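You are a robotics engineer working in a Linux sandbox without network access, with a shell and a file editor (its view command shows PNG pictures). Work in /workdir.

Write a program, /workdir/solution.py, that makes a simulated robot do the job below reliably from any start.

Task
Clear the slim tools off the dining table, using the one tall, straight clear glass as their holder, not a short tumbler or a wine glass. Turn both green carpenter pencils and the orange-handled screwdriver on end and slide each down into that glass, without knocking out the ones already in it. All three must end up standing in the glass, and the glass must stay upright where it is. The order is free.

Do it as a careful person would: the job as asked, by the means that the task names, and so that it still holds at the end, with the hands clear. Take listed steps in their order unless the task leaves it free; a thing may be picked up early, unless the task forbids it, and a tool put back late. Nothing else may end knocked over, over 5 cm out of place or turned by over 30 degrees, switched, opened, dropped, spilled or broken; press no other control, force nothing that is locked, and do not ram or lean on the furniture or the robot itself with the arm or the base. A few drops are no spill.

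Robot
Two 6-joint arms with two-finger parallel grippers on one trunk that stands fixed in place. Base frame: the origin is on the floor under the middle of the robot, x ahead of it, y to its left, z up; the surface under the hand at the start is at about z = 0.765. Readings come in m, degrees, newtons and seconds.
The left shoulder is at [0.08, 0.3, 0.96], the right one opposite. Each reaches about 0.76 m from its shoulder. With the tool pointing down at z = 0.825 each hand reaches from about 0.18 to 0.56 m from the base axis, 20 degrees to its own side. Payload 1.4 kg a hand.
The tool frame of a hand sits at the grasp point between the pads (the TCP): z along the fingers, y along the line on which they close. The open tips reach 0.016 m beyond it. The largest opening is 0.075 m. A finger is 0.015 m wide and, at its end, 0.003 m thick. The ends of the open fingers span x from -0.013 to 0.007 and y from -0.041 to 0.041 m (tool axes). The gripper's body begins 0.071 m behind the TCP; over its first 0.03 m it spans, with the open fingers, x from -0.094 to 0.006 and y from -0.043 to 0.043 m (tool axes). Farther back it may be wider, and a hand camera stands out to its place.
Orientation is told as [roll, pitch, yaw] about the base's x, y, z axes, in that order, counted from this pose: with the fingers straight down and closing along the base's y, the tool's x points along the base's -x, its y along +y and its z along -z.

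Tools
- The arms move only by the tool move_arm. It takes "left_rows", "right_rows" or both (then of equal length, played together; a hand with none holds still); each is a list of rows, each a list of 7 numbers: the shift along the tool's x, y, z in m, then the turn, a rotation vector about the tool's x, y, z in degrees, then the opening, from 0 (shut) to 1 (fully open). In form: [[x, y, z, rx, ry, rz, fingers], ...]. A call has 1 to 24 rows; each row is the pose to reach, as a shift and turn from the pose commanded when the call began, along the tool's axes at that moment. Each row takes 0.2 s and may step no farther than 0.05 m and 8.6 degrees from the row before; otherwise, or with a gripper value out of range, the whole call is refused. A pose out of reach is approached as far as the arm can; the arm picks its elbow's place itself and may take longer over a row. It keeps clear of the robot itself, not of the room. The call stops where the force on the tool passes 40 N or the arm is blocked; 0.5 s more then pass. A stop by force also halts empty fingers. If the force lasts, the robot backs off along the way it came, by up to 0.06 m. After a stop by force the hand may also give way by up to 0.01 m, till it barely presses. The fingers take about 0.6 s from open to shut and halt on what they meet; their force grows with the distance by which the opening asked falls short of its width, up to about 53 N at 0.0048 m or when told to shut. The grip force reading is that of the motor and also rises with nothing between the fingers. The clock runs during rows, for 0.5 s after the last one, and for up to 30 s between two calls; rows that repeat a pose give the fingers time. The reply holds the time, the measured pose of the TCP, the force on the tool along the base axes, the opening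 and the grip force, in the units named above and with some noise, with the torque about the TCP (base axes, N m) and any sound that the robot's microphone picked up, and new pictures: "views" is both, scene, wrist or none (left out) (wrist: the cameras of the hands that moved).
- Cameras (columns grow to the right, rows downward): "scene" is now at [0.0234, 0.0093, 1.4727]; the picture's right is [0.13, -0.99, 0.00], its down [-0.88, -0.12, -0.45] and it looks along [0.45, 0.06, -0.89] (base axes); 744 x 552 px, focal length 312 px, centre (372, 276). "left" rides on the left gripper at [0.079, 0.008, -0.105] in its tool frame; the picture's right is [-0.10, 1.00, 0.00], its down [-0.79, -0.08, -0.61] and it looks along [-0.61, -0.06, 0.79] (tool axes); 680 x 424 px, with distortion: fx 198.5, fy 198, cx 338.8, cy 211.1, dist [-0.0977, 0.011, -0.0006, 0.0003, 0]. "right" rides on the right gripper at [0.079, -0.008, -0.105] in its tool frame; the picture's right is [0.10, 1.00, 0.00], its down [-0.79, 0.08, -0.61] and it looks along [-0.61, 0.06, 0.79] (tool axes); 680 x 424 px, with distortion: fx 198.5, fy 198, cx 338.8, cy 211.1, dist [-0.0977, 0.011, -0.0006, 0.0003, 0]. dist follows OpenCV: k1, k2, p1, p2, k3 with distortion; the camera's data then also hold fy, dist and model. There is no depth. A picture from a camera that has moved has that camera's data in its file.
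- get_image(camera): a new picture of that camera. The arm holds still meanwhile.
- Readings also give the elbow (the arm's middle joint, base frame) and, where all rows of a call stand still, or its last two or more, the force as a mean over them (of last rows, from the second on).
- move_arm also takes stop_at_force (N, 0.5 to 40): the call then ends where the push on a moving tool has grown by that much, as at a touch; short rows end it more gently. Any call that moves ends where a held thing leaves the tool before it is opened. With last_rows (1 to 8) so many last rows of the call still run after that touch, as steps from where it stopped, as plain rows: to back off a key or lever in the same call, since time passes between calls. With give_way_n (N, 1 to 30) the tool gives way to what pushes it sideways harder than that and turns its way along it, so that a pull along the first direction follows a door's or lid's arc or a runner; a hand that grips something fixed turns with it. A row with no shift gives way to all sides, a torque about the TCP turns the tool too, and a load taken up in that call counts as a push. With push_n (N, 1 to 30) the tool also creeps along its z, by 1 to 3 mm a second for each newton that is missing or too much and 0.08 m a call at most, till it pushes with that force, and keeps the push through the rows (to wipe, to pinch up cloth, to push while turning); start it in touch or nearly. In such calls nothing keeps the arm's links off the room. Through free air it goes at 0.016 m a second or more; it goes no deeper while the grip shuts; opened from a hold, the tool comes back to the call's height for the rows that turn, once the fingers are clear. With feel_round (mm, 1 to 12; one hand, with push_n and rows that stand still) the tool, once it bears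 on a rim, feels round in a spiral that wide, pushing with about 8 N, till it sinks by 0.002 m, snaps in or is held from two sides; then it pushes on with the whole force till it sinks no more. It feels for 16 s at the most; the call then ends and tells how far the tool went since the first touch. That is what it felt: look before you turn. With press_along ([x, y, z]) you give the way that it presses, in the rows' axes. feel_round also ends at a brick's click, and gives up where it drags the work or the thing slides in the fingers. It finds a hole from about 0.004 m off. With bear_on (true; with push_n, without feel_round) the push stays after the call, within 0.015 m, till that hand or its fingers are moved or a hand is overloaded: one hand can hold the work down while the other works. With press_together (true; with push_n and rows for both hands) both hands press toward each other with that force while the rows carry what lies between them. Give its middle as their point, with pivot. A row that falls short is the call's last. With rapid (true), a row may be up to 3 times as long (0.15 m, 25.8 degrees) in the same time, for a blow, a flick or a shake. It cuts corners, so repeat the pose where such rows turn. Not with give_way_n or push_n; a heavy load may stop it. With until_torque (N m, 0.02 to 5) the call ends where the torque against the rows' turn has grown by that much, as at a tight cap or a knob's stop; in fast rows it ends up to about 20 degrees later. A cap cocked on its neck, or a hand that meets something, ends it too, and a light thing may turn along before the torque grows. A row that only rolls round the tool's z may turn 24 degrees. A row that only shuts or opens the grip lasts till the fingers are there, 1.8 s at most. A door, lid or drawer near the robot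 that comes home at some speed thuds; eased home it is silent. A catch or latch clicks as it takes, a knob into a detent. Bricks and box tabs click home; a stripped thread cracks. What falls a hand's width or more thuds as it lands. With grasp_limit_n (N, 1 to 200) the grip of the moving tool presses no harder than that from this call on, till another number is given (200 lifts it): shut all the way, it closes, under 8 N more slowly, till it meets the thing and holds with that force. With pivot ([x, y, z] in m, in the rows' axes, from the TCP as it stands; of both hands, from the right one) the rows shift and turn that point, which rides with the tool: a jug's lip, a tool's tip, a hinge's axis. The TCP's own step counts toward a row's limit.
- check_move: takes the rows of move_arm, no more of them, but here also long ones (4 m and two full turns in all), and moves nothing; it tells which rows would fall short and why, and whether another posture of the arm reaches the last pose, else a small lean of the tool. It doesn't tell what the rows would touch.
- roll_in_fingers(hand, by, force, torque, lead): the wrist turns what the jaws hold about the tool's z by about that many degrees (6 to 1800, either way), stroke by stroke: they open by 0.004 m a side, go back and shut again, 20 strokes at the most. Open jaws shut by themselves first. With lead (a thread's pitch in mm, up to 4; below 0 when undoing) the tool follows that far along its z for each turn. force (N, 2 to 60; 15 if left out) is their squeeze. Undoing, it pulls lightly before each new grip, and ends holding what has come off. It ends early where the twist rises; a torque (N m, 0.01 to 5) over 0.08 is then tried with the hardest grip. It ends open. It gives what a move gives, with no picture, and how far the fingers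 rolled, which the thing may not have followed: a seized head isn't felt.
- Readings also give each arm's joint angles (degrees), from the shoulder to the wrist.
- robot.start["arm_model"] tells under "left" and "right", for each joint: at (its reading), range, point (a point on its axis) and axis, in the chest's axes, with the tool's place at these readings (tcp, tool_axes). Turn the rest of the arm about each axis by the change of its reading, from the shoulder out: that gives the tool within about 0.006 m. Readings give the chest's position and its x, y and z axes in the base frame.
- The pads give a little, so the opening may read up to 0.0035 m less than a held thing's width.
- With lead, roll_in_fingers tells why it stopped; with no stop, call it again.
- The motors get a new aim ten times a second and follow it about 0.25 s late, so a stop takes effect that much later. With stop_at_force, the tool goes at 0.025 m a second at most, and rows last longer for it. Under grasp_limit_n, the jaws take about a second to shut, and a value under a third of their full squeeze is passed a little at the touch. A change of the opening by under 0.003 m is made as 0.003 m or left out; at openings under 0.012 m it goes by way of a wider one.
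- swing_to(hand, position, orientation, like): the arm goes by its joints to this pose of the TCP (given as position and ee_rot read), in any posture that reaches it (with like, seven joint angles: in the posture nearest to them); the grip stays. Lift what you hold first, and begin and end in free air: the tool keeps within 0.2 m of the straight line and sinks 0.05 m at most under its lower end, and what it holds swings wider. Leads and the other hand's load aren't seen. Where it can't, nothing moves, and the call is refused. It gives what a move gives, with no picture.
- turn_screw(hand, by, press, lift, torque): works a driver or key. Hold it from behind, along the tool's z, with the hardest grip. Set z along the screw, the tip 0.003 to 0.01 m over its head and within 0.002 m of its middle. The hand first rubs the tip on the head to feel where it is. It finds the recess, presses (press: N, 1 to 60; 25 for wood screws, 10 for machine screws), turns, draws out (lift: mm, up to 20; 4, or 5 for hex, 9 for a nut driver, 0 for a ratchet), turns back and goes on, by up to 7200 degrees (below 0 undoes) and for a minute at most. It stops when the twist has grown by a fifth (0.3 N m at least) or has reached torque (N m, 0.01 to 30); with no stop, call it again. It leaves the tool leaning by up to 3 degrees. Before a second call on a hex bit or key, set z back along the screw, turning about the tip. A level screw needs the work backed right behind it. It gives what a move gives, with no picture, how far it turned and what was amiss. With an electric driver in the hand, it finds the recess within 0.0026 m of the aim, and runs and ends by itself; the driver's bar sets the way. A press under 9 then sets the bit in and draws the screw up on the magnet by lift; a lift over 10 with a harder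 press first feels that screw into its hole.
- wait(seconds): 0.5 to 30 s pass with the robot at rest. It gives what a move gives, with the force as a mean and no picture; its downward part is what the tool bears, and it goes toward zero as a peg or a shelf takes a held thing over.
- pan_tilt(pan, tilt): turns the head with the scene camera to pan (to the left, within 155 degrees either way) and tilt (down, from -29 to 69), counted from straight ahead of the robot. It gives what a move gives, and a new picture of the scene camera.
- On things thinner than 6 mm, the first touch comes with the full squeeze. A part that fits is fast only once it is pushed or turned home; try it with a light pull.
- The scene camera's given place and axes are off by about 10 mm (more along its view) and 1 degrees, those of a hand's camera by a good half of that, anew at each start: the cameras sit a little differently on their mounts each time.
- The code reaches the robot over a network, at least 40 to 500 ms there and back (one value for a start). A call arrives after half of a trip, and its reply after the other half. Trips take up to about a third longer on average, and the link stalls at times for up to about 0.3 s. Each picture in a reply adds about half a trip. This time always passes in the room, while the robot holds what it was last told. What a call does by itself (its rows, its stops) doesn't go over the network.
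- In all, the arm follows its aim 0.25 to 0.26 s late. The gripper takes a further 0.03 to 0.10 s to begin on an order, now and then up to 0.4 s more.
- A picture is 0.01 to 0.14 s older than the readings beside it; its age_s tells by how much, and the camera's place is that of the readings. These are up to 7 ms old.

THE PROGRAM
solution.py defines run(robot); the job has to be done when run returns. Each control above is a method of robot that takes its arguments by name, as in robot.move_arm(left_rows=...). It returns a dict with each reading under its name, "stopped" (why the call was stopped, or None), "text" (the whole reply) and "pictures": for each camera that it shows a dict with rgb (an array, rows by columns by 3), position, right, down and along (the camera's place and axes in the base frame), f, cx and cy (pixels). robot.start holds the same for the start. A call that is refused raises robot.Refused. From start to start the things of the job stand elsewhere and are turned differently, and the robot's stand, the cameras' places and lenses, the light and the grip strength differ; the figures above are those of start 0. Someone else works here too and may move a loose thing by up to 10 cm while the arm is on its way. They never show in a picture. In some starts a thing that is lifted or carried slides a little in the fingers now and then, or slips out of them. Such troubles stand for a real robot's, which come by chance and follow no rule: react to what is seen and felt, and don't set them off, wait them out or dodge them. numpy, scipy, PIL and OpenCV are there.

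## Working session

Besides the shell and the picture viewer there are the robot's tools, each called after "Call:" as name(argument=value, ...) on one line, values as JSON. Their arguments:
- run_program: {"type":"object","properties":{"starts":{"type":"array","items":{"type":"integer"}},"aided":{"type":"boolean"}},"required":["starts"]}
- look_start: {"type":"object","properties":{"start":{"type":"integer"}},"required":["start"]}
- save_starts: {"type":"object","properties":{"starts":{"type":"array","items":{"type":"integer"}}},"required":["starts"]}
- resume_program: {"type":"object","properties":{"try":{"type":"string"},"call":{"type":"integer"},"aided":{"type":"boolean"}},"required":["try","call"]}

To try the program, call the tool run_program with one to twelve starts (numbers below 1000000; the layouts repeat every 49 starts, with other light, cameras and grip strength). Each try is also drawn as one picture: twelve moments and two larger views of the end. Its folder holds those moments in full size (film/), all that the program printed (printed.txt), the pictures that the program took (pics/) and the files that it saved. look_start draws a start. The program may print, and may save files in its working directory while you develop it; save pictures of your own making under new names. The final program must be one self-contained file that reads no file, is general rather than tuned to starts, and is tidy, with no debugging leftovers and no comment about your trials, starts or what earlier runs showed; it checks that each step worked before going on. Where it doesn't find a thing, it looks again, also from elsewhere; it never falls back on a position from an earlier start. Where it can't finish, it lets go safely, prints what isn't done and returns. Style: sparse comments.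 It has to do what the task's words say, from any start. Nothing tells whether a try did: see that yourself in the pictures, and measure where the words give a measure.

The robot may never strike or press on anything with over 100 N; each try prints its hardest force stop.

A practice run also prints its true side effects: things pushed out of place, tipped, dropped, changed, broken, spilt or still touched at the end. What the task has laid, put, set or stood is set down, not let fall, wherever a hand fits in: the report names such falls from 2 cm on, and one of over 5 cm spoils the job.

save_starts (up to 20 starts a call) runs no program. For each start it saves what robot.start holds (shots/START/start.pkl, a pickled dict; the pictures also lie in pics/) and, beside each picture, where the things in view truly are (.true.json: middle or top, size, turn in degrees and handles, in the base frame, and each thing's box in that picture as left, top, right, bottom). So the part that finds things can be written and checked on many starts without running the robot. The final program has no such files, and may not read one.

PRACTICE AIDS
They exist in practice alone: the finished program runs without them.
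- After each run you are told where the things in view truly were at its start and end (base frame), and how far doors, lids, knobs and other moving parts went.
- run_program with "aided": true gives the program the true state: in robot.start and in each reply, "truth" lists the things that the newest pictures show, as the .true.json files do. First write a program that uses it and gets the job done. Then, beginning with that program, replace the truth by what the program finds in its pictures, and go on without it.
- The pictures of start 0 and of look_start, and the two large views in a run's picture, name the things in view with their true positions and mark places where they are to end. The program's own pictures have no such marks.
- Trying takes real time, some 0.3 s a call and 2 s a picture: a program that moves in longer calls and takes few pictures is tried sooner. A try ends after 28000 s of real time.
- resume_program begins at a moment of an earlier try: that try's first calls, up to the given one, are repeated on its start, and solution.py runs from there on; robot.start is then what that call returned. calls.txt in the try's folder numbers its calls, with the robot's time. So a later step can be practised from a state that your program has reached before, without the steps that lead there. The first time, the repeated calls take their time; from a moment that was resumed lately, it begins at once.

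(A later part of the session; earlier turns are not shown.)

```bash
cd /workdir; cat src/p3_est.py src/p4_room.py src/p5_arm.py
```

```text
# Estimation

class Belief:
    """Kalman filter over the errors of the joints and cameras and the places of things."""

    def __init__(self, start):
        self.mean, self.cover, self.slots = np.zeros(0), np.zeros((0, 0)), {}
        self.reset("scene camera", np.zeros(6), [0.01, 0.01, 0.018] + [0.02] * 3)
        for hand in SIDE:
            self.reset(hand + " camera", np.zeros(6), [0.006] * 3 + [0.01] * 3)
            self.reset(hand + " offset", np.zeros(6), np.radians([1.4, 2.2, 2.2, 2.8, 2, 2.8]))
            self.reset(hand + " sag", np.radians([0, 0.08, 0.04, 0.65, 0.9, 0.4]),
                       np.radians([0, 0.03, 0.05, 0.25, 0.45, 0.5]))
            q = joints(hand, start)
            self.update(lambda s: (self.tool_pose(hand, q, s)[0] - forward(hand, q)[0]) / 0.004)

    def __getitem__(self, name):
        return self.mean[self.slots[name]]

    def reset(self, name, value, sigma):
        if name not in self.slots:
            self.slots[name] = slice(len(self.mean), len(self.mean) + len(value))
            self.mean, self.cover = np.pad(self.mean, (0, len(value))), np.pad(self.cover, (0, len(value)))
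        slot = self.slots[name]
        self.mean[slot] = value
        self.cover[slot, :] = self.cover[:, slot] = 0
        self.loosen(name, sigma)

    def loosen(self, name, sigma):
        slot = self.slots[name]
        self.cover[slot, slot] += np.eye(slot.stop - slot.start) * np.square(sigma)

    def update(self, misfit, gate=np.inf):
        """Takes in a measurement unless it surprises by more than gate; returns the surprise.

        misfit maps a batch of states to errors in standard deviations.
        """
        mean, nudges = self.mean, np.vstack([np.zeros(len(self.mean)), 1e-6 * np.eye(len(self.mean))])
        for _ in range(3):
            errors = misfit({name: (mean + nudges)[:, slot] for name, slot in self.slots.items()})
            slope = (errors[1:] - errors[0]).T / 1e-6
            news = errors[0] + slope @ (self.mean - mean)
            weight = np.linalg.inv(slope @ self.cover @ slope.T + np.eye(len(news)))
            gain = self.cover @ slope.T @ weight
            mean = self.mean - gain @ news
        surprise = news @ weight @ news
        if surprise < gate:
            cover = self.cover - gain @ slope @ self.cover
            self.mean, self.cover = mean, (cover + cover.T) / 2
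        return surprise

    def joint_error(self, hand, q, state=None):
        state = state or self
        return state[hand + " offset"] + state[hand + " sag"] * gravity(hand, q)

    def true_joints(self, hand, q, state=None):
        return q + self.joint_error(hand, q, state)

    def tool_pose(self, hand, q, state=None):
        return forward(hand, self.true_joints(hand, q, state))

    def solve(self, hand, place, axes):
        """Joint readings at which the tool truly has this pose, and their slack."""
        q, slack = inverse(hand, place, axes)
        q = q - self.joint_error(hand, q - self.joint_error(hand, q))
        return q, np.minimum(slack, np.minimum(q - LOWEST, HIGHEST - q).min(-1))

    def camera_pose(self, view, state=None):
        error = (state or self)[view.camera + " camera"]
        eye, axes = view.told
        eye, axes = eye + apply(axes, error[..., :3]), axes @ Rotation.from_rotvec(error[..., 3:]).as_matrix()
        if view.camera in SIDE:
            told_place, told_axes = forward(view.camera, view.q[view.camera])
            place, tool_axes = self.tool_pose(view.camera, view.q[view.camera], state)
            swing = tool_axes @ told_axes.T
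            eye, axes = place + apply(swing, eye - told_place), swing @ axes
        return eye, axes

    def correct(self, view):
        view.eye, view.axes = self.camera_pose(view)
        return view

    def point_misfit(self, view, pixel, model, noise):
        """Measurement: the point model(state) shows at this pixel."""
        ray = view.rays(pixel)
        first = unit(np.cross(ray, (0, 1, 0)))
        sideways = np.array([first, np.cross(ray, first)]).T * view.focal[0] / noise

        def misfit(state):
            eye, axes = self.camera_pose(view, state)
            return apply(np.swapaxes(axes, -1, -2), unit(model(state) - eye)) @ sideways
        return misfit

    def rod_misfit(self, view, pixels, clear, model, noise):
        """Measurement: both pixels lie on the line through the points model(state), and the clear ones at them."""
        rays = view.rays(pixels)

        def misfit(state):
            eye, axes = self.camera_pose(view, state)
            ends = [point - eye for point in model(state)]
            normal = unit(np.cross(*ends))
            across, along = [], []
            for ray, end, is_clear in zip(rays, ends, clear):
                seen = axes @ ray
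                sigmas = [np.hypot(0.6 / view.focal[0], n / np.linalg.norm(end[0])) for n in noise]
                across.append(dot(normal, seen) / sigmas[0])
                along.append(is_clear * dot(np.cross(normal, unit(end)), seen) / sigmas[1])
            return vector(*across, *along)
        return misfit


# Obstacles and paths

def hidden(view, points, margin=0.01):
    """Which points the robot itself covers in this picture."""
    reach = np.linalg.norm(points - view.eye, axis=-1)
    rays = (points - view.eye) / reach[..., None]
    covered = np.zeros(reach.shape, bool)
    for hand in SIDE:
        if hand != view.camera:
            centres, radii = balls(hand, view.q[hand], view.width[hand])
            for centre, radius in zip([*centres, mount(hand)], [*radii, 0.06]):
                along = rays @ (centre - view.eye)
                miss = dot(centre - view.eye, centre - view.eye) - along ** 2
                covered |= (miss < (radius + margin) ** 2) & (along > 0) & (along < reach)
    share = (PLATE_HIGH[2] - view.eye[2]) / np.minimum(rays[..., 2], -1e-6)
    over = view.eye[:2] + share[..., None] * rays[..., :2]
    on_plate = np.all((over > PLATE_LOW[:2] - margin) & (over < PLATE_HIGH[:2] + margin), -1)
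    return covered | on_plate & (share > 0) & (share < reach)


def behind_glass(view, points, glass, top=RIM):
    """Which points show within the outline of the glass."""
    axis = glass + np.linspace(TABLE, top, 12)[:, None] * UP - view.eye
    rays = unit(points - view.eye)[..., None, :]
    return np.linalg.norm(np.cross(rays, axis), axis=-1).min(-1) < GLASS_RADIUS + 0.008


def crowding(gap, wanted, least):
    """Cost of having less room than wanted; endless under least."""
    return np.where(gap < least, np.inf, np.square(np.clip((wanted - gap) / (wanted - least), 0, None)))


class Room:
    """The table's outline and what stands on it, as upright prisms and lying rods."""

    CELL, CORNER = 0.005, np.array([-0.4, -1.1])

    def __init__(self, belief):
        self.belief = belief
        xs, ys = (self.CORNER[i] + self.CELL * np.arange(n) for i, n in enumerate((320, 440)))
        self.cells = vector(xs[:, None], ys[None], TABLE)
        plate = np.all((self.cells > PLATE_LOW - UP) & (self.cells < PLATE_HIGH), -1)
        self.fixed = [(self.distances(plate), PLATE_HIGH[2]), (self.distances(self.disc((-0.02, 0), 0.06)), 1.6),
                      (self.distances(self.disc(mount("left"), 0.045) | self.disc(mount("right"), 0.045)), 0.99)]
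        self.prisms, self.inland, self.free = [], None, None
        self.glass, self.glass_top, self.rods = None, RIM, {}

    def disc(self, centre, radius):
        return np.linalg.norm(self.cells[..., :2] - np.asarray(centre)[:2], axis=-1) < radius

    def distances(self, mask):
        return ndimage.distance_transform_edt(~mask) * self.CELL if mask.any() else np.ones(mask.shape)

    def lookup(self, field, points):
        index = (points[..., :2] - self.CORNER) / self.CELL
        return ndimage.map_coordinates(field, index.reshape(-1, 2).T, order=1, mode="nearest").reshape(index.shape[:-1])

    def morph(self, mask, operation, size):
        kernel = cv2.getStructuringElement(cv2.MORPH_ELLIPSE, (int(size / self.CELL) | 1,) * 2)
        return cv2.morphologyEx(mask.astype(np.uint8), operation, kernel) > 0

    def larger(self, mask, area):
        labels = ndimage.label(mask, np.ones((3, 3)))[0]
        return mask & (np.bincount(labels.ravel())[labels] * self.CELL ** 2 > area)

    def hulls(self, mask):
        outlines = cv2.findContours(mask.astype(np.uint8), cv2.RETR_EXTERNAL, cv2.CHAIN_APPROX_SIMPLE)[0]
        filled = np.zeros(mask.shape, np.uint8)
        for outline in outlines:
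            cv2.fillConvexPoly(filled, cv2.convexHull(outline), 1)
        return filled > 0

    def scan(self, views):
        """Finds the table as the hull of the largest bright plain area, and what covers it."""
        seen, white, floor = np.zeros((3,) + self.cells.shape[:2])
        for view in views:
            shown = view.shows(self.cells) & ~hidden(view, self.cells, 0.02)
            seen += shown
            white += shown * view.sample(view.white, self.cells)
            floor += shown & (view.sample(view.orange, self.cells) > 0.1)
        self.seen, self.covered = seen > 0, white + floor < 0.5 * seen
        labels, count = ndimage.label(self.morph(white > 0.5 * seen, cv2.MORPH_OPEN, 0.04))
        if not count:
            raise Trouble("the table is not in sight")
        table = self.hulls(labels == np.bincount(labels[labels > 0]).argmax())
        self.inland = self.distances(~table) - self.distances(table)

    def furnish(self, view, tools, rims):
        """Broad dark areas count as bottles, other marks as plates; tools and the glass are left out."""
        covered = self.covered.copy()
        spots = self.cells[covered]
        own = np.zeros(len(spots), bool) if self.glass is None else behind_glass(view, spots, self.glass, self.glass_top)
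        for a, b in tools:
            own |= to_segment(spots, a, b) < 0.045
        covered[covered] = ~own
        solid = self.morph(self.morph(covered, cv2.MORPH_CLOSE, 0.02), cv2.MORPH_OPEN, 0.025)
        seeds = self.morph(solid, cv2.MORPH_OPEN, 0.065) & (self.inland > 0.035)
        tall = self.morph(ndimage.binary_dilation(seeds, iterations=60, mask=solid), cv2.MORPH_CLOSE, 0.12)
        tall, low = self.hulls(self.larger(tall, 0.012)), self.larger(covered & (self.inland > 0.035), 0.0005)
        tall |= (self.distances(tall) < 0.06) & ~self.seen
        glasses = np.any([self.disc(rim, 0.04) for rim in rims] + [np.zeros_like(low)], 0)
        self.prisms = [(self.distances(tall), TABLE + 0.32), (self.distances(glasses), TABLE + 0.18),
                       (self.distances(low), TABLE + 0.04)]
        self.free = np.minimum(self.inland, self.distances(tall | low | glasses | ~self.seen))

    def from_things(self, points, skip=()):
        z = points[..., 2]
        gaps = [np.hypot(self.lookup(field, points), np.maximum(z - top, 0)) for field, top in self.fixed + self.prisms]
        if self.glass is not None and "glass" not in skip:
            outside = np.linalg.norm(points[..., :2] - self.glass[:2], axis=-1) - GLASS_RADIUS
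            gaps.append(np.hypot(np.maximum(outside, 0), np.maximum(z - self.glass_top, 0)))
        gaps += [to_segment(points, a, b) - radius for name, (a, b, radius) in self.rods.items() if name not in skip]
        return np.min(gaps, 0)

    def gaps(self, hand, q, width, load=(), skip=()):
        """Room around each ball of the arm: to the things and the parked other arm, and to the table."""
        centres, radii = balls(hand, self.belief.true_joints(hand, q), width, load)
        other = chain("left" if hand == "right" else "right", PARKED)
        parked = [to_segment(centres, other[i][0], other[j][0]) - 0.09 for i, j in ((0, 1), (1, 2), (2, 5))]
        return np.min([self.from_things(centres, skip), *parked], 0) - radii, centres[..., 2] - TABLE - radii

    def route(self, hand, start, goal, width, load=()):
        """A smooth joint path that keeps its distance, found by bending a Bezier curve at random."""
        t = np.linspace(0, 1, 40)[:, None]
        basis = np.array([1, 4, 6, 4, 1]) * t ** np.arange(5) * (1 - t) ** np.arange(4, -1, -1)
        random = np.random.default_rng(0)
        best = np.linspace(start, goal, 5)
        for scale in (0.7, 0.7, 0.5, 0.5, 0.35, 0.25, 0.2, 0.15, 0.1, 0.1):
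            knots = np.tile(best, (50, 1, 1))
            knots[1:, 1:4] += scale * random.random((49, 1, 1)) * (random.normal(size=(49, 3, 6)) * 0.6
                                                                    + random.normal(size=(49, 1, 6)))
            knots[1:8, 1:4, 1] = best[1:4, 1] - scale * np.linspace(0.2, 1.5, 7)[:, None]
            knots[:, 1:4] = np.clip(knots[:, 1:4], LOWEST + 0.06, HIGHEST - 0.06)
            paths = basis @ knots
            things, table = self.gaps(hand, paths, width, load)
            gap = np.minimum(things.min(-1), table.min(-1) + 0.01)
            places = forward(hand, paths)[0]
            steps = np.linalg.norm(np.diff(paths, axis=1), axis=-1) + 3 * np.linalg.norm(np.diff(places, axis=1), axis=-1)
            toll = 1 + 12 * np.square(np.clip(1 - gap / 0.07, 0, None)) + 200 * np.clip(1 - gap / 0.02, 0, None)
            if len(load):
                toll += 30 * np.clip(0.08 - self.lookup(self.inland, places), 0, 0.1) + 3 * (places[..., 2] - TABLE)
            choice = np.argmin(dot(steps, toll[:, 1:] + toll[:, :-1]))
            best, path, gap = knots[choice], paths[choice], gap[choice]
        trace("   route", hand, "gap", gap.min(), "ends", gap[0], gap[-1])
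        if gap.min() < min(0.01, gap[0] - 0.004, gap[-1] - 0.004):
            raise Trouble(f"no free path for the {hand} arm")
        return path


# Motion

class Arm:
    """Plays joint paths as rows and makes up for the friction and droop of the joints."""

    def __init__(self, robot, hand):
        self.robot, self.hand = robot, hand
        self.read(robot.start)
        self.aim, self.way, self.droop = self.q.copy(), np.zeros(6), np.zeros(6)
        self.opening, self.settled = WIDEST, True

    def read(self, reply):
        self.q, self.width = joints(self.hand, reply), reply[self.hand + "_width"]

    def play(self, aims):
        place, axes = forward(self.hand, self.aim)
        places, turns = forward(self.hand, aims)
        rows = np.c_[(places - place) @ axes, Rotation.from_matrix(axes.T @ turns).as_rotvec(degrees=True),
                     np.full(len(aims), self.opening / WIDEST)]
        reply = self.robot.move_arm(**{self.hand + "_rows": rows.tolist()})
        trace_reply(self, reply, aims[-1])
        self.read(reply)
        moved, self.aim, self.settled = np.any(aims != self.aim), aims[-1], False
        short = "out of reach" in reply["text"] or np.linalg.norm(forward(self.hand, self.q)[0] - places[-1]) > 0.04
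        if reply["stopped"] or short:
            self.aim, self.way, self.droop = self.q.copy(), np.zeros(6), np.zeros(6)
            if not reply["stopped"]:
                # A swing to where the hand already is makes that the commanded pose again.
                position, orientation, like = (reply[self.hand + key] for key in ("_position", "_ee_rot", "_joint angles"))
                reply = self.robot.swing_to(hand=self.hand, position=position, orientation=orientation, like=like)
                trace_note(reply)
            if reply["stopped"] or moved:
                raise Trouble(f"the {self.hand} arm was stopped: {reply['stopped'] or 'it fell short'}")

    def settle(self):
        """Lets the soft joints come to rest."""
        if not self.settled:
            reply = self.robot.wait(seconds=2)
            trace_note(reply)
            self.read(reply)
            self.settled = True

    def grip(self, opening):
        self.opening = float(np.clip(opening, 0, WIDEST))
        self.play(np.tile(self.aim, (3, 1)))

    def follow(self, path, pace=1.0, in_air=True):
        """Goes through these joint readings."""
        path = np.vstack([self.q, path])
        path = np.vstack([np.linspace(a, b, 2 + int(np.abs(b - a).max() / 0.02))[1:] for a, b in zip(path, path[1:])])
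        aims, way = [self.aim], self.way
        for q, step in zip(path, np.diff(np.vstack([self.q, path]), axis=0)):
            way = np.clip(way + step / 0.002, -1, 1)
            aims.append(np.clip(q + FRICTION * way + self.droop, LOWEST + 0.005, HIGHEST - 0.005))
        aims = np.array(aims)
        places, axes = forward(self.hand, aims)
        turns = Rotation.from_matrix(np.swapaxes(axes[:-1], 1, 2) @ axes[1:]).magnitude()
        efforts = np.maximum.reduce([np.linalg.norm(np.diff(places, axis=0), axis=1) / 0.03, turns / 0.09,
                                     np.abs(np.diff(aims, axis=0)).max(1) / 0.1]) / pace
        efforts = np.r_[0, np.cumsum(efforts + 1e-9)]
        calls = int(efforts[-1] / 22) + 1
        share = np.linspace(0, 1, int(efforts[-1] / calls) + 2)[1:]
        share = np.r_[share - np.sin(2 * np.pi * share) / (4 * np.pi), 1]
        for call in range(calls):
            self.play(vector(*(np.interp((call + share) * efforts[-1] / calls, efforts, a) for a in aims.T)))
        self.way = way
        if in_air:
            self.droop = np.clip(self.aim - self.q - FRICTION * way, -0.05, 0.05)
```

```bash
cd /workdir; cat src/p6_plan.py
```

```text
# Choice of grips

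# at: the fingertips' place along the tool; side: +1 with the camera toward the tool's tip; angles in degrees:
# tilt of the fingers toward the camera's side, lean about the tool's axis, skew about the vertical.
Grip = namedtuple("Grip", "at side tilt lean skew cost")
Plan = namedtuple("Plan", "cost hand grip target")
NO_PLAN = Plan(np.inf, None, None, None)
HOVER, OVER_RIM, STAND_OFF = 0.06, 0.03, 0.06
PAD = np.array([0.0, 0.0, 0.008])
HEADINGS = np.radians(np.arange(-180, 180, 7.5))
HEAD = np.array([0.02, 0.0, 1.47])

STANDING_GRIPS = {
    "pencil": [Grip(0.018, 1, 28, 0, 0, 0), Grip(0.017, 1, 20, 0, 0, 0.4), Grip(0.014, 1, 10, 0, 0, 1),
               Grip(0.012, 1, 0, 0, 0, 1.6), Grip(0.113, -1, 28, 0, 0, 2), Grip(0.113, -1, 20, 0, 0, 2.6)],
    "screwdriver": [Grip(0.05, 1, tilt, lean, 0, (25 - tilt) / 30 + abs(lean) / 15)
                    for tilt, lean in product((25, 15, 5, -5), (0, 12, -12))],
}
TILTS = (20, 0, -20, -35, -45, -52)
MOVING_GRIPS = {
    kind: [Grip(at, side, tilt, lean, skew, abs(at - places[0]) / 0.04 + abs(tilt) / 60 + leans[lean] + abs(skew) / 15)
           for at, side, tilt, lean, skew in product(places, (1, -1), TILTS, leans, (0, 30, -30))]
    for kind, places, leans in (("pencil", (0.065, 0.012, 0.116), {0: 0, 8: 1.5, -8: 1.5}),
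                                ("screwdriver", (0.055, 0.135, 0.18), {0: 0, 12: 0.4, -12: 0.4, 22: 1.5, -22: 1.5}))
}


def jaw_gap(kind, grip):
    return SHAPES[kind].width + (0.022 if kind == "pencil" else 0.028 - abs(grip.lean) * 0.0004) + abs(grip.skew) * 0.0004


def grip_pose(kind, grip, butt, way, height=0.0):
    """Pose of the open hand with its lowest fingertip this high over the table."""
    tilt, lean, skew = np.radians([grip.tilt, grip.lean, grip.skew])
    local = turn(2, skew) @ turn(0, lean) @ hand_axes(grip.side * level(0.0), UP, tilt)
    rise = np.abs(local[2]) @ (0.006, jaw_gap(kind, grip) / 2, 0.016)
    offset = local[:, 2] * (0.016, min(rise - SHAPES[kind].height, 0.016), 0)
    frame = turn(2, np.arctan2(way[..., 1], way[..., 0]))
    return (butt + grip.at * way) * (1, 1, 0) - frame @ offset + (TABLE + rise + height) * UP, frame @ local


class Hold:
    """Where a tool lies in the hand: butt and way in tool axes, from (slide, lift, shift, pivot, yaw)."""

    def __init__(self, kind, state):
        self.kind, self.state, self.shape = kind, state, SHAPES[kind]
        slide, lift, shift, pivot, yaw = np.moveaxis(state, -1, 0)
        self.way = vector(np.cos(pivot) * np.cos(yaw), np.sin(yaw), np.sin(pivot) * np.cos(yaw))
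        self.butt = PAD + vector(-lift * np.sin(pivot), shift, lift * np.cos(pivot)) - slide[..., None] * self.way

    @classmethod
    def of(cls, kind, butt, way, place, axes):
        butt, way = (butt - place) @ axes - PAD, way @ axes
        pivot = np.arctan2(way[2], way[0])
        return cls(kind, np.array([-butt @ way, butt @ (-np.sin(pivot), 0, np.cos(pivot)), 0, pivot, 0]))

    @classmethod
    def after(cls, kind, grip):
        butt, way = (TABLE + SHAPES[kind].height) * UP, level(0.0)
        return cls.of(kind, butt, way, *grip_pose(kind, grip._replace(skew=0), butt, way))

    def point(self, along):
        return self.butt + along * self.way

    def load(self):
        return [(*self.point(along), self.shape.width / 2) for along in np.linspace(0, self.shape.length, 7)]

    def foot(self):
        """The end farther from the fingers, and the way to it."""
        if self.state[0] < self.shape.length / 2:
            return self.point(self.shape.length), self.way
        return self.butt, -self.way

    def grip(self, taken):
        """What has become of the grip that was taken."""
        tilt = (np.degrees(self.state[3]) + 90) % 180 - 90
        return taken._replace(at=self.state[0], tilt=np.clip(tilt, -45, 45), skew=0)

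    def upright(self, place, heading, down=-UP):
        """Pose of the hand that has the tool on end, its foot at place."""
        def frame(first, second):
            second = unit(second - dot(second, first)[..., None] * first)
            return np.stack(np.broadcast_arrays(first, second, np.cross(first, second)), -1)

        foot, way = self.foot()
        axes = frame(down, level(heading + np.pi / 2)) @ frame(way, np.array([0.0, 1, 0])).T
        return place - apply(axes, foot), axes


def finger_edges(widths):
    """Points on the edges of both fingers, in tool axes."""
    outline = np.array([(0.006, -0.07), (0.006, 0.016), (-0.006, 0.016), (-0.042, -0.02), (-0.062, -0.04)])
    x, z = np.vstack([np.linspace(a, b, 20) for a, b in zip(outline, outline[1:])]).T
    thickness = 0.003 + 0.3 * (0.016 - z)
    return np.vstack([vector(x, side * (width / 2 + share * thickness), z)
                      for width in widths for side in (1, -1) for share in (0, 0.5, 1)])


def lowest_foot(hold, spot, heading, down=-UP):
    """How low the tool's foot can go at this spot from the glass's axis before the fingers near the rim."""
    place, axes = hold.upright(spot * (1, 1, 0), heading, down)
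    edges = finger_edges([hold.shape.width, hold.shape.width + 0.009])
    points = place[..., None, :] + edges @ np.swapaxes(axes, -1, -2)
    from_wall = np.abs(np.linalg.norm(points[..., :2], axis=-1) - RIM_RADIUS)
    return np.where(from_wall < 0.004, RIM + 0.003 - points[..., 2], 0).max(-1)


def reach_cost(slack):
    return crowding(slack, 0.25, 0.03)


class Planner:
    def __init__(self, belief, room):
        self.belief, self.room = belief, room
        self.failed = Counter()

    def gripping(self, hand, kind, grip, butt, way, skip):
        """Cost of gripping tools that lie so, and the joint angles over them."""
        low, slack = self.belief.solve(hand, *grip_pose(kind, grip, butt, way))
        high, more = self.belief.solve(hand, *grip_pose(kind, grip, butt, way, HOVER))
        cost = 1.5 * reach_cost(np.minimum(slack, more + 0.03))
        able = np.isfinite(cost)
        if able.any():
            things, table = self.room.gaps(hand, np.array([low[able], high[able]]), jaw_gap(kind, grip), skip=skip)
            centres, radii = balls(hand, low[able], jaw_gap(kind, grip))
            plate = np.linalg.norm(centres - np.clip(centres, PLATE_LOW, PLATE_HIGH), axis=-1) - radii - 0.012
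            table += 0.015 + np.clip(-self.room.lookup(self.room.inland, centres) - radii - 0.01, 0, 0.02)
            gap = np.minimum.reduce([things.min((0, 2)), table[..., :LINK_COUNT].min((0, 2)), plate.min(-1)])
            cost[able] += 4 * crowding(gap, 0.03, 0.004)
        return cost, high

    def standing(self, hand, hold, headings=HEADINGS):
        """Cost of standing a held tool in the glass from each heading, and the joint angles over the rim."""
        glass, back = self.room.glass, STAND_OFF * level(headings)
        foot = max(lowest_foot(hold, 0.006 * level(0.0), 0.0), GLASS_FLOOR)
        feet = [glass - back + (RIM + OVER_RIM) * UP] + [glass + 0 * back + z * UP for z in (RIM + OVER_RIM, foot)]
        q, slack = self.belief.solve(hand, *hold.upright(np.array(feet), headings))
        things, table = self.room.gaps(hand, q, hold.shape.width, skip=["glass"])
        cost = 1.5 * reach_cost(slack.min(0)) + 6 * crowding(slack.min(0), 0.12, 0.03)
        cost += 4 * crowding(np.minimum(things, table).min((0, 2)), 0.05, 0.01)
        centres, radii = balls(hand, q[1], hold.shape.width)
        for z in (RIM, RIM + 0.08):
            in_sight = (to_segment(centres, HEAD, glass + z * UP) - radii).min(-1)
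            cost += 0.7 * np.clip(1 - in_sight / 0.04, 0, 1.5)
        return cost + 60 * max(foot - GLASS_FLOOR - 0.01, 0), q[0]

    def entry(self, hand, hold, heading, contents, tried):
        """Foot and top of the line on which a held tool slides in, clear of the wall and of the contents."""
        spots = np.vstack([0 * UP] + [radius * level(heading + HEADINGS[::4]) for radius in (0.005, 0.01, 0.017)])
        feet, tops = np.moveaxis(list(product(spots + GLASS_FLOOR * UP, spots + RIM * UP)), 1, 0)
        share, down = np.linspace(0, 1, 12), unit(feet - tops)
        lines = feet[:, None] + share[:, None] * (tops - feet)[:, None]
        radii = np.where(share > 0.7, hold.shape.width / 2, 0.005)
        wall = (BORE_RADIUS - np.linalg.norm(lines[..., :2], axis=-1) - radii + 0.006 * (1 - share)).min(1)
        cost = 1.7 * crowding(wall, 0.013, 0.001) + 2 * np.arccos(-down[:, 2])
        if hold.kind == "pencil":
            # Let go with a lean, it falls against the wall and leaves the middle free.
            lean = np.hypot(down @ level(heading) / 0.1, down @ level(heading + np.pi / 2) / 0.15)
            cost += 1.5 * np.clip(1 - lean, 0, None)
            cost += sum(0.25 * (1 + unit(down * (1, 1, 0)) @ unit(top * (1, 1, 0))) for _, top in contents)
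        for pencil in contents:
            gap = (to_segment(lines, *pencil) - 0.005 - radii).min(1)
            cost += 2 * np.square(np.clip(1 - gap / 0.008, 0, None))
        for top in tried:
            cost += 1.5 * (np.linalg.norm(tops - top, axis=1) < 0.007)
        cost += 100 * np.maximum(lowest_foot(hold, feet, heading, down) - GLASS_FLOOR, 0)
        for places in (feet, tops + OVER_RIM * UP):
            slack = self.belief.solve(hand, *hold.upright(self.room.glass + places, heading, down))[1]
            cost += 2 * np.square(np.clip(1 - slack / 0.1, 0, None))
        trace("   entry", (feet[cost.argmin(), :2] * 1000).round(0), (tops[cost.argmin(), :2] * 1000).round(0), cost.min())
        return feet[cost.argmin()], tops[cost.argmin()]

    def direct(self, kind, butts, ways, skip):
        """For tools that lie so: hand, grip and the cost of taking each straight to the glass."""
        for hand in SIDE:
            for grip in STANDING_GRIPS[kind]:
                standing, over_rim = self.standing(hand, Hold.after(kind, grip))
                if np.isfinite(standing).any():
                    cost, high = self.gripping(hand, kind, grip, butts, ways, skip)
                    travel = 0.3 * np.abs(high[:, None] - over_rim).max(-1)
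                    yield hand, grip, grip.cost + cost + (standing + travel).min(1)

    def plan(self, tool, butt, way, prefer=NO_PLAN):
        """The best way to go on with a tool: to the glass, or first to a better place on the table."""
        kind, skip = tool.kind, [tool.name]

        def rank(plan):
            return plan.cost + 0.5 * (plan.hand != prefer.hand) + 0.5 * (plan.grip != prefer.grip) + self.failed[plan[1:3]]

        plans = [Plan(cost[0], hand, grip, None) for hand, grip, cost in self.direct(kind, butt[None], way[None], skip)]
        if min(map(rank, plans + [NO_PLAN])) > 5.5:
            places = self.better_places(kind, butt + 0.06 * way, skip)
            takes = [(hand, grip, *self.gripping(hand, kind, grip, butt[None], way[None], skip))
                     for hand in SIDE for grip in MOVING_GRIPS[kind]]
            for hand, grip, first, high in sorted(takes, key=lambda take: take[1].cost + take[2][0])[:16]:
                cost, target = self.laying(hand, kind, Hold.after(kind, grip).grip(grip), high, places, skip)
                plans.append(Plan(2 + grip.cost + first[0] + cost, hand, grip, target))
        return min([NO_PLAN] + plans, key=rank)

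    def better_places(self, kind, near, skip=()):
        """Butts and ways at which a tool would lie on bare table, and the cost of going on from there."""
        shape = SHAPES[kind]
        x, y, heading = np.meshgrid(np.arange(0.2, 0.65, 0.04), np.arange(-0.52, 0.53, 0.04), HEADINGS[::3])
        ways = level(heading.ravel())
        butts = vector(x.ravel(), y.ravel(), TABLE + shape.height) - ways * shape.length / 2
        points = butts[:, None] + np.linspace(0, shape.length, 6)[:, None] * ways[:, None]
        space = np.minimum(self.room.lookup(self.room.free, points), self.room.from_things(points, skip)).min(1)
        roomy = space >= min(0.055, np.sort(space)[-100])
        butts, ways = butts[roomy], ways[roomy]
        later = np.min([cost for _, _, cost in self.direct(kind, butts, ways, skip)] + [np.full(len(ways), 20)], 0)
        later = later + 3 * np.linalg.norm(butts + 0.06 * ways - near, axis=1)
        good = np.argsort(later)[:400]
        return butts[good], ways[good], later[good]

    def laying(self, hand, kind, grip, start, places, skip=()):
        """Cost of laying a tool down at the best of these places, and its butt and way there."""
        butts, ways, later = places
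        cost, there = self.gripping(hand, kind, grip, butts, ways, skip)
        cost += later + 0.3 * np.abs(there - start).max(-1)
        return cost.min(), (butts[cost.argmin()], ways[cost.argmin()])

    def viewpoint(self, hand, start, target, distance):
        """Joint angles at which the hand's camera looks down on target, and their cost."""
        heading, tilt, lean = np.random.default_rng(0).uniform((-np.pi, -0.7, -0.6), (np.pi, 0.8, 0.6), (5000, 3)).T
        axes = hand_axes(level(heading), UP, tilt) @ turn(0, lean)
        gaze = axes @ GAZE
        q, slack = self.belief.solve(hand, target - distance * gaze - axes @ CAMERA, axes)
        q, gaze, slack = q[slack > 0.05], gaze[slack > 0.05], slack[slack > 0.05]
        if not len(q):
            return None, np.inf
        things, table = self.room.gaps(hand, q, WIDEST)
        cost = (4 * np.arccos(-gaze[:, 2]) + 0.5 * reach_cost(slack) + 0.15 * np.abs(q - start).max(-1)
                + 2 * crowding(np.minimum(things, table).min(-1), 0.06, 0.025))
        return q[cost.argmin()], cost.min()
```

```bash
cd /workdir; sed -n 1,340p src/p7_job.py
```

```text
# The job

class Tool:
    """A tool on the table. Its state in the belief is the middle of its marks and its heading."""

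    def __init__(self, kind, name):
        self.kind, self.name, self.shape = kind, name, SHAPES[kind]
        self.sure, self.tries = 0.0, 0

    def line(self, state):
        """Butt and way."""
        x, y, heading = np.moveaxis(state[self.name], -1, 0)
        return vector(x, y, TABLE + self.shape.height) - np.mean(self.shape.marks) * level(heading), level(heading)

    def marks(self, state):
        butt, way = self.line(state)
        return [butt + along * way for along in self.shape.marks]

    def ends(self, state):
        butt, way = self.line(state)
        return butt, butt + self.shape.length * way


Carried = namedtuple("Carried", "arm kind plan tried")
NOISE = {"pencil": (0.0006, 0.0012), "screwdriver": (0.0012, 0.003)}
HELD_NOISE = {"pencil": (0.0006, 0.0015), "screwdriver": (0.0012, 0.004)}
PLAY = {"pencil": (0.007, 0.002, 0.0005, 0.2, 0.015), "screwdriver": (0.007, 0.003, 0.0015, 0.2, 0.06)}
EMPTY = 0.0015


class Job:
    def __init__(self, robot):
        self.robot = robot
        self.arms = {hand: Arm(robot, hand) for hand in SIDE}
        self.belief = Belief(robot.start)
        self.room = Room(self.belief)
        self.planner = Planner(self.belief, self.room)
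        self.first_views = [View(robot.start, hand, self.arms) for hand in SIDE]
        self.tools, self.names = [], 0
        self.stowed = dict.fromkeys(SHAPES, 0)
        self.contents, self.recount = [], 0
        self.views, self.rims = [], []
        self.calibrated = set()
        self.pan = 0.0
        self.carried, self.setbacks = None, 0

    # Looking

    def picture(self, camera, pan=None):
        if camera in SIDE:
            self.arms[camera].settle()
        if pan is None:
            reply = self.robot.get_image(camera=camera)
        else:
            self.pan, reply = pan, self.robot.pan_tilt(pan=float(pan), tilt=62.0)
        trace_note(reply)
        return self.belief.correct(View(reply, camera, self.arms))

    def head_picture(self, point):
        pan = np.clip(np.degrees(np.arctan2(point[1], point[0])), -80, 80)
        return self.picture("scene", pan if abs(pan - self.pan) > 25 else None)

    def notice(self, view):
        """Takes in a picture; returns the names of the things that it shows."""
        if view.camera in SIDE and view.width[view.camera] > 0.07:
            self.see_fingers(view)
        seen = {"glass"} if self.room.glass is not None and self.see_glass(view) else set()
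        for kind in SHAPES:
            seen |= self.see_lying(self.belief.correct(view), kind)
        self.belief.correct(view)
        self.refresh()
        trace_belief(self, view.camera, seen)
        return seen

    def refresh(self):
        self.room.rods = {tool.name: (*tool.ends(self.belief), tool.shape.width / 2 - 0.007) for tool in self.tools}
        if self.room.glass is not None:
            self.room.glass = vector(*self.belief["glass"], 0)

    def see_fingers(self, view):
        hand = view.camera
        for side in (1, -1):
            def tip(state):
                place, axes = self.belief.tool_pose(hand, view.q[hand], state)
                return place + axes @ (0.005, side * (view.width[hand] / 2 + 0.0015), 0.017)
            pixel = find_fingertip(view, self.belief.correct(view).project(tip(self.belief)))
            if pixel is not None:
                surprise = self.belief.update(self.belief.point_misfit(view, pixel, tip, 1.5), 12)
                trace("   fingertip", side, surprise)

    def see_glass(self, view, least=0.35):
        rim = vector(*self.belief["glass"], RIM)
        if unit(self.belief.correct(view).eye - rim)[2] < 0.35:
            return False
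        rims = [(score, at) for score, at in find_rims(view, rim - 0.125, rim + 0.125, least) if view.shows(at)]

        def misfit(at):
            noise = np.hypot(0.6, 0.001 * view.focal[0] / np.linalg.norm(at - view.eye))
            return self.belief.point_misfit(view, view.project(at), lambda s: vector(*s["glass"].T, RIM), noise)

        for score, at in rims:
            trace("   rim", view.camera, score, ((at - rim) * 1000).round(1), self.belief.update(misfit(at), 0))
            if score > 0.5 * rims[0][0] and self.belief.update(misfit(at), 20) < 20:
                return True
        # Only the head is far enough to tell a shifted glass from other rings by its size.
        if view.camera == "scene" and view.shows(rim) and not hidden(view, rim):
            for score, at in rims:
                if score > 0.6 and self.room.lookup(self.room.prisms[1][0], at) > 0:
                    trace("   GLASS MOVED")
                    self.belief.reset("glass", at[:2], 0.1)
                    self.belief.update(misfit(at))
                    return True
        return False

    def see_lying(self, view, kind):
        sightings = [s for s in find_lying(view, kind) if self.may_lie(view, s)]
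        tools = [tool for tool in self.tools if tool.kind == kind]

        def match(tool, sighting, gate):
            marks = tool.marks(self.belief)
            if to_segment(sighting.marks.mean(0), *marks) > 0.09:
                return np.inf
            agree = np.sign((sighting.marks[1] - sighting.marks[0]) @ (marks[1] - marks[0]) + 1e-12)
            order = slice(None, None, int(agree))
            surprise = self.belief.update(self.belief.rod_misfit(
                view, view.project(sighting.marks)[order], sighting.clear[order], tool.marks, NOISE[kind]), gate)
            if surprise < gate:
                tool.sure += agree * sighting.sure * 0.3 / np.linalg.norm(marks[0] - view.eye)
                if tool.sure < 0:
                    tool.sure *= -1
                    self.belief[tool.name][2] += np.pi
            return surprise + 4 * np.sum(~sighting.clear)

        seen, used = set(), set()
        pairs = [(match(tool, s, 0), i, j) for i, tool in enumerate(tools) for j, s in enumerate(sightings)]
        for first, i, j in sorted(pairs):
            tool, sighting = tools[i], sightings[j]
            if tool.name in seen or j in used or first > 100:
                continue
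            if is_whole(sighting) and match(tool, sighting, 0) > 25:
                # Either the tool was nudged, or the arm sags otherwise in this posture.
                self.belief.loosen(tool.name, [0.01, 0.01, 0.05])
                if view.camera in SIDE:
                    self.belief.loosen(view.camera + " offset", 0.015)
            if match(tool, sighting, 25) < 25:
                seen.add(tool.name)
                used.add(j)
        trace("   lying", kind, [(s.marks.mean(0)[:2].round(3), is_whole(s), round(float(s.sure), 1)) for s in sightings], [(round(float(p), 1), i, j) for p, i, j in pairs if p < np.inf])
        for j, sighting in enumerate(sightings):
            middle, way = sighting.marks.mean(0), sighting.marks[1] - sighting.marks[0]
            if j in used or not is_whole(sighting):
                continue
            unseen = sorted((t for t in tools if t.name not in seen),
                            key=lambda t: np.linalg.norm(self.belief[t.name][:2] - middle[:2]))
            moved = unseen and np.linalg.norm(self.belief[unseen[0].name][:2] - middle[:2]) < 0.14
            if moved and (len(tools) + self.stowed[kind] >= SHAPES[kind].count or self.in_view(view, unseen[0])):
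                tool = unseen[0]
                tool.sure = min(tool.sure, 0.5)
                way = np.copysign(1, way @ tool.line(self.belief)[1]) * way
            elif len(tools) < SHAPES[kind].count:
                self.names += 1
                tool = Tool(kind, f"{kind} {self.names}")
                tools.append(tool)
                self.tools.append(tool)
            else:
                continue
            trace("   PLACED", tool.name, middle)
            self.belief.reset(tool.name, [*middle[:2], np.arctan2(way[1], way[0])], [0.1, 0.1, 0.5])
            match(tool, sighting, np.inf)
            seen.add(tool.name)
        if kind == "screwdriver" and view.camera in SIDE and not seen:
            seen = {tool.name for tool in tools if self.see_cap(view, tool)}
        return seen

    def see_cap(self, view, tool):
        """Close by and end on, no more than the front cap and the dark handle may show."""
        first, last = tool.marks(self.belief)
        noise = 0.0035 * view.focal[0] / np.linalg.norm(last - view.eye)
        pixels = [view.project(cap.mean(0)) for cap in find_caps(Plane(view, last, unit(last - view.eye)))]
        misfits = [self.belief.point_misfit(view, pixel, lambda state: tool.marks(state)[1], noise) for pixel in pixels]
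        handle = view.sample(view.grey, np.linspace(first, (first + last) / 2, 8) + 0.006 * UP)
        trace("   cap", handle.min(), [round(self.belief.update(m, 0), 1) for m in misfits])
        return handle.min() < 0.42 and any(self.belief.update(misfit, 12) < 12 for misfit in misfits)

    def may_lie(self, view, sighting):
        if self.room.lookup(self.room.inland, sighting.marks).min() < -0.06:
            return False
        in_glass = any(self.stowed.values()) and behind_glass(view, sighting.marks, self.room.glass, self.room.glass_top)
        return not np.all(in_glass) and self.room.lookup(self.room.prisms[0][0], sighting.marks).max() > 0.01

    def in_view(self, view, tool):
        marks = np.array(tool.marks(self.belief))
        return view.shows(marks).all() and not hidden(view, marks).any()

    def survey(self):
        """With the arms out of the way, maps the table and finds the tools that lie on it."""
        for arm in self.arms.values():
            self.park(arm)
        views = self.views = [self.picture("scene", pan) for pan in (40, -40, 0)]
        self.room.scan(views)
        if not self.room.prisms:
            self.room.furnish(views[-1], [], [])
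        if self.room.glass_top > RIM:
            self.stowed["screwdriver"] = int(any(shows_handle(view, self.room.glass) for view in views))
            self.room.glass_top = self.room.glass_top if self.stowed["screwdriver"] else RIM
        seen = set().union(*(self.notice(view) for view in views[::-1]))
        self.tools = [t for t in self.tools if t.name in seen or not any(self.in_view(view, t) for view in views)]
        self.stowed["pencil"] = min(self.stowed["pencil"], SHAPES["pencil"].count - len(self.lying("pencil")))
        while self.first_views:
            self.notice(self.first_views.pop())
        self.map_room()
        if "glass" not in seen and not self.stowed["screwdriver"]:
            self.find_glass()

    def map_room(self):
        views = [self.belief.correct(view) for view in self.views]
        self.room.scan(views)
        self.rims = []
        for score, at in find_rims(views[-1], (0.1, -0.8), (1.0, 0.8)):
            if self.room.lookup(self.room.inland, at) > -0.05 and not hidden(views[-1], at, 0):
                self.rims.append((score, at))
        glass = self.room.glass
        others = [at for score, at in self.rims if score > 0.4 and (glass is None or np.hypot(*(at - glass)[:2]) > 0.06)]
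        self.room.furnish(views[-1], [tool.ends(self.belief) for tool in self.tools], others)
        self.refresh()
        trace_room(self)

    def find_glass(self):
        """The glass is a lone rim near the robot that has the right size from above, too."""
        def rank(rim):
            neighbours = sum(np.linalg.norm(at - rim[1]) < 0.14 for _, at in self.rims) - 1
            return 0.2 * min(neighbours, 2) + np.linalg.norm(rim[1][:2]) - 0.6 * rim[0]

        pixels = [self.views[-1].project(at) for _, at in sorted(self.rims, key=rank)[:4]]
        for pixel in pixels:
            at = Plane(self.belief.correct(self.views[-1]), RIM * UP, UP).points(pixel)
            self.belief.reset("glass", at[:2], 0.1)
            self.room.glass = at * (1, 1, 0)
            self.see_glass(self.views[-1], 0.25)
            self.map_room()
            try:
                view = self.look_down(None, vector(*self.belief["glass"], RIM), 0.22)
            except Trouble:
                continue
            self.notice(view)
            rim = vector(*self.belief["glass"], RIM)
            if find_rims(view, rim - 0.015, rim + 0.015, 0.45):
                return
        self.room.glass = None
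        raise Trouble("the tall glass was not found")

    def look_down(self, hand, target, distance):
        """A picture of target from above, by this hand or by the one that gets there best."""
        options = {h: self.planner.viewpoint(h, self.arms[h].q, target, distance) for h in ([hand] if hand else SIDE)}
        hand = min(options, key=lambda h: options[h][1])
        if not np.isfinite(options[hand][1]):
            raise Trouble("no place to look from")
        self.travel(self.arms[hand], options[hand][0], WIDEST)
        return self.picture(hand)

    def calibrate(self, hand, point):
        """Two looks from above teach where this hand and its camera truly are."""
        if hand not in self.calibrated:
            self.calibrated.add(hand)
            for target, distance in ((point, 0.36), (vector(*self.belief["glass"], RIM), 0.24)):
                try:
                    self.notice(self.look_down(hand, target, distance))
                except Trouble as trouble:
                    trace("   no look", trouble)
                    continue
            self.map_room()

    def look_into_glass(self, most):
        view = self.look_down(None, vector(*self.belief["glass"], RIM), 0.22)
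        if "glass" in self.notice(view):
            self.contents = find_standing(view, self.room.glass, min(most, SHAPES["pencil"].count))
            self.stowed["pencil"] = max(len(self.contents), self.stowed["pencil"])

    def search(self, kind):
        """Looks over the table with the hand cameras for a tool that the head does not see."""
        for x, y in ((0.2, -0.52), (0.2, 0.52), (0.4, -0.3), (0.4, 0.3), (0.3, 0), (0.6, 0), (0.55, -0.5), (0.55, 0.5)):
            target = vector(x, y, TABLE)
            if self.room.lookup(self.room.inland, target) > -0.1:
                try:
                    self.notice(self.look_down(None, target, 0.36))
                except Trouble:
                    continue
                if self.lying(kind):
                    break
        self.map_room()

    def lying(self, kind):
        return [tool for tool in self.tools if tool.kind == kind]

    # Moving

    def park(self, arm):
        if np.abs(arm.q - PARKED).max() > 0.1:
            arm.follow(self.room.route(arm.hand, arm.q, PARKED, max(arm.width, arm.opening)))

    def travel(self, arm, goal, opening=None, load=()):
        for other in self.arms.values():
            if other is not arm:
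                self.park(other)
        if opening is not None:
            arm.opening = opening
        arm.follow(self.room.route(arm.hand, arm.q, goal, max(arm.width, arm.opening), load))
        self.belief.loosen(arm.hand + " offset", 0.003)

    def pose(self, arm):
        return self.belief.tool_pose(arm.hand, arm.q)

    def glide(self, arm, place, axes=None, pace=0.7, in_air=True):
        """Moves the hand in a straight line; returns by how much it missed the place."""
        start, start_axes = self.pose(arm)
        swing = Rotation.from_matrix(start_axes.T @ (start_axes if axes is None else axes)).as_rotvec()
        share = np.linspace(0, 1, 9)[1:, None]
        path, slack = self.belief.solve(arm.hand, start + share * (place - start),
                                        start_axes @ Rotation.from_rotvec(share * swing).as_matrix())
        if slack.min() < -0.05:
            raise Trouble(f"the {arm.hand} hand cannot reach there")
        arm.follow(path, pace, in_air)
        return self.pose(arm)[0] - place

    def withdraw(self, arm, shift):
        """Moves away by shift, or rises by the shoulder where that is out of reach."""
        place, axes = self.pose(arm)
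        if self.belief.solve(arm.hand, place + shift, axes)[1] > 0.01:
            self.glide(arm, place + shift)
        else:
            reach = max(np.linalg.norm((place - mount(arm.hand))[:2]), 0.2)
            arm.follow([arm.q - np.eye(6)[1] * shift[2] / reach], 0.7)

    def touch_table(self, arm, place, axes):
        """Lowers the hand in small steps till it no longer follows."""
        before = np.inf
        for depth in np.arange(0, 0.025, 0.003):
            lag = self.glide(arm, place - depth * UP, axes, 0.4, in_air=False)[2]
            trace("   touch", depth, lag * 1000)
            if lag > max(0.003, before + 0.0018):
```

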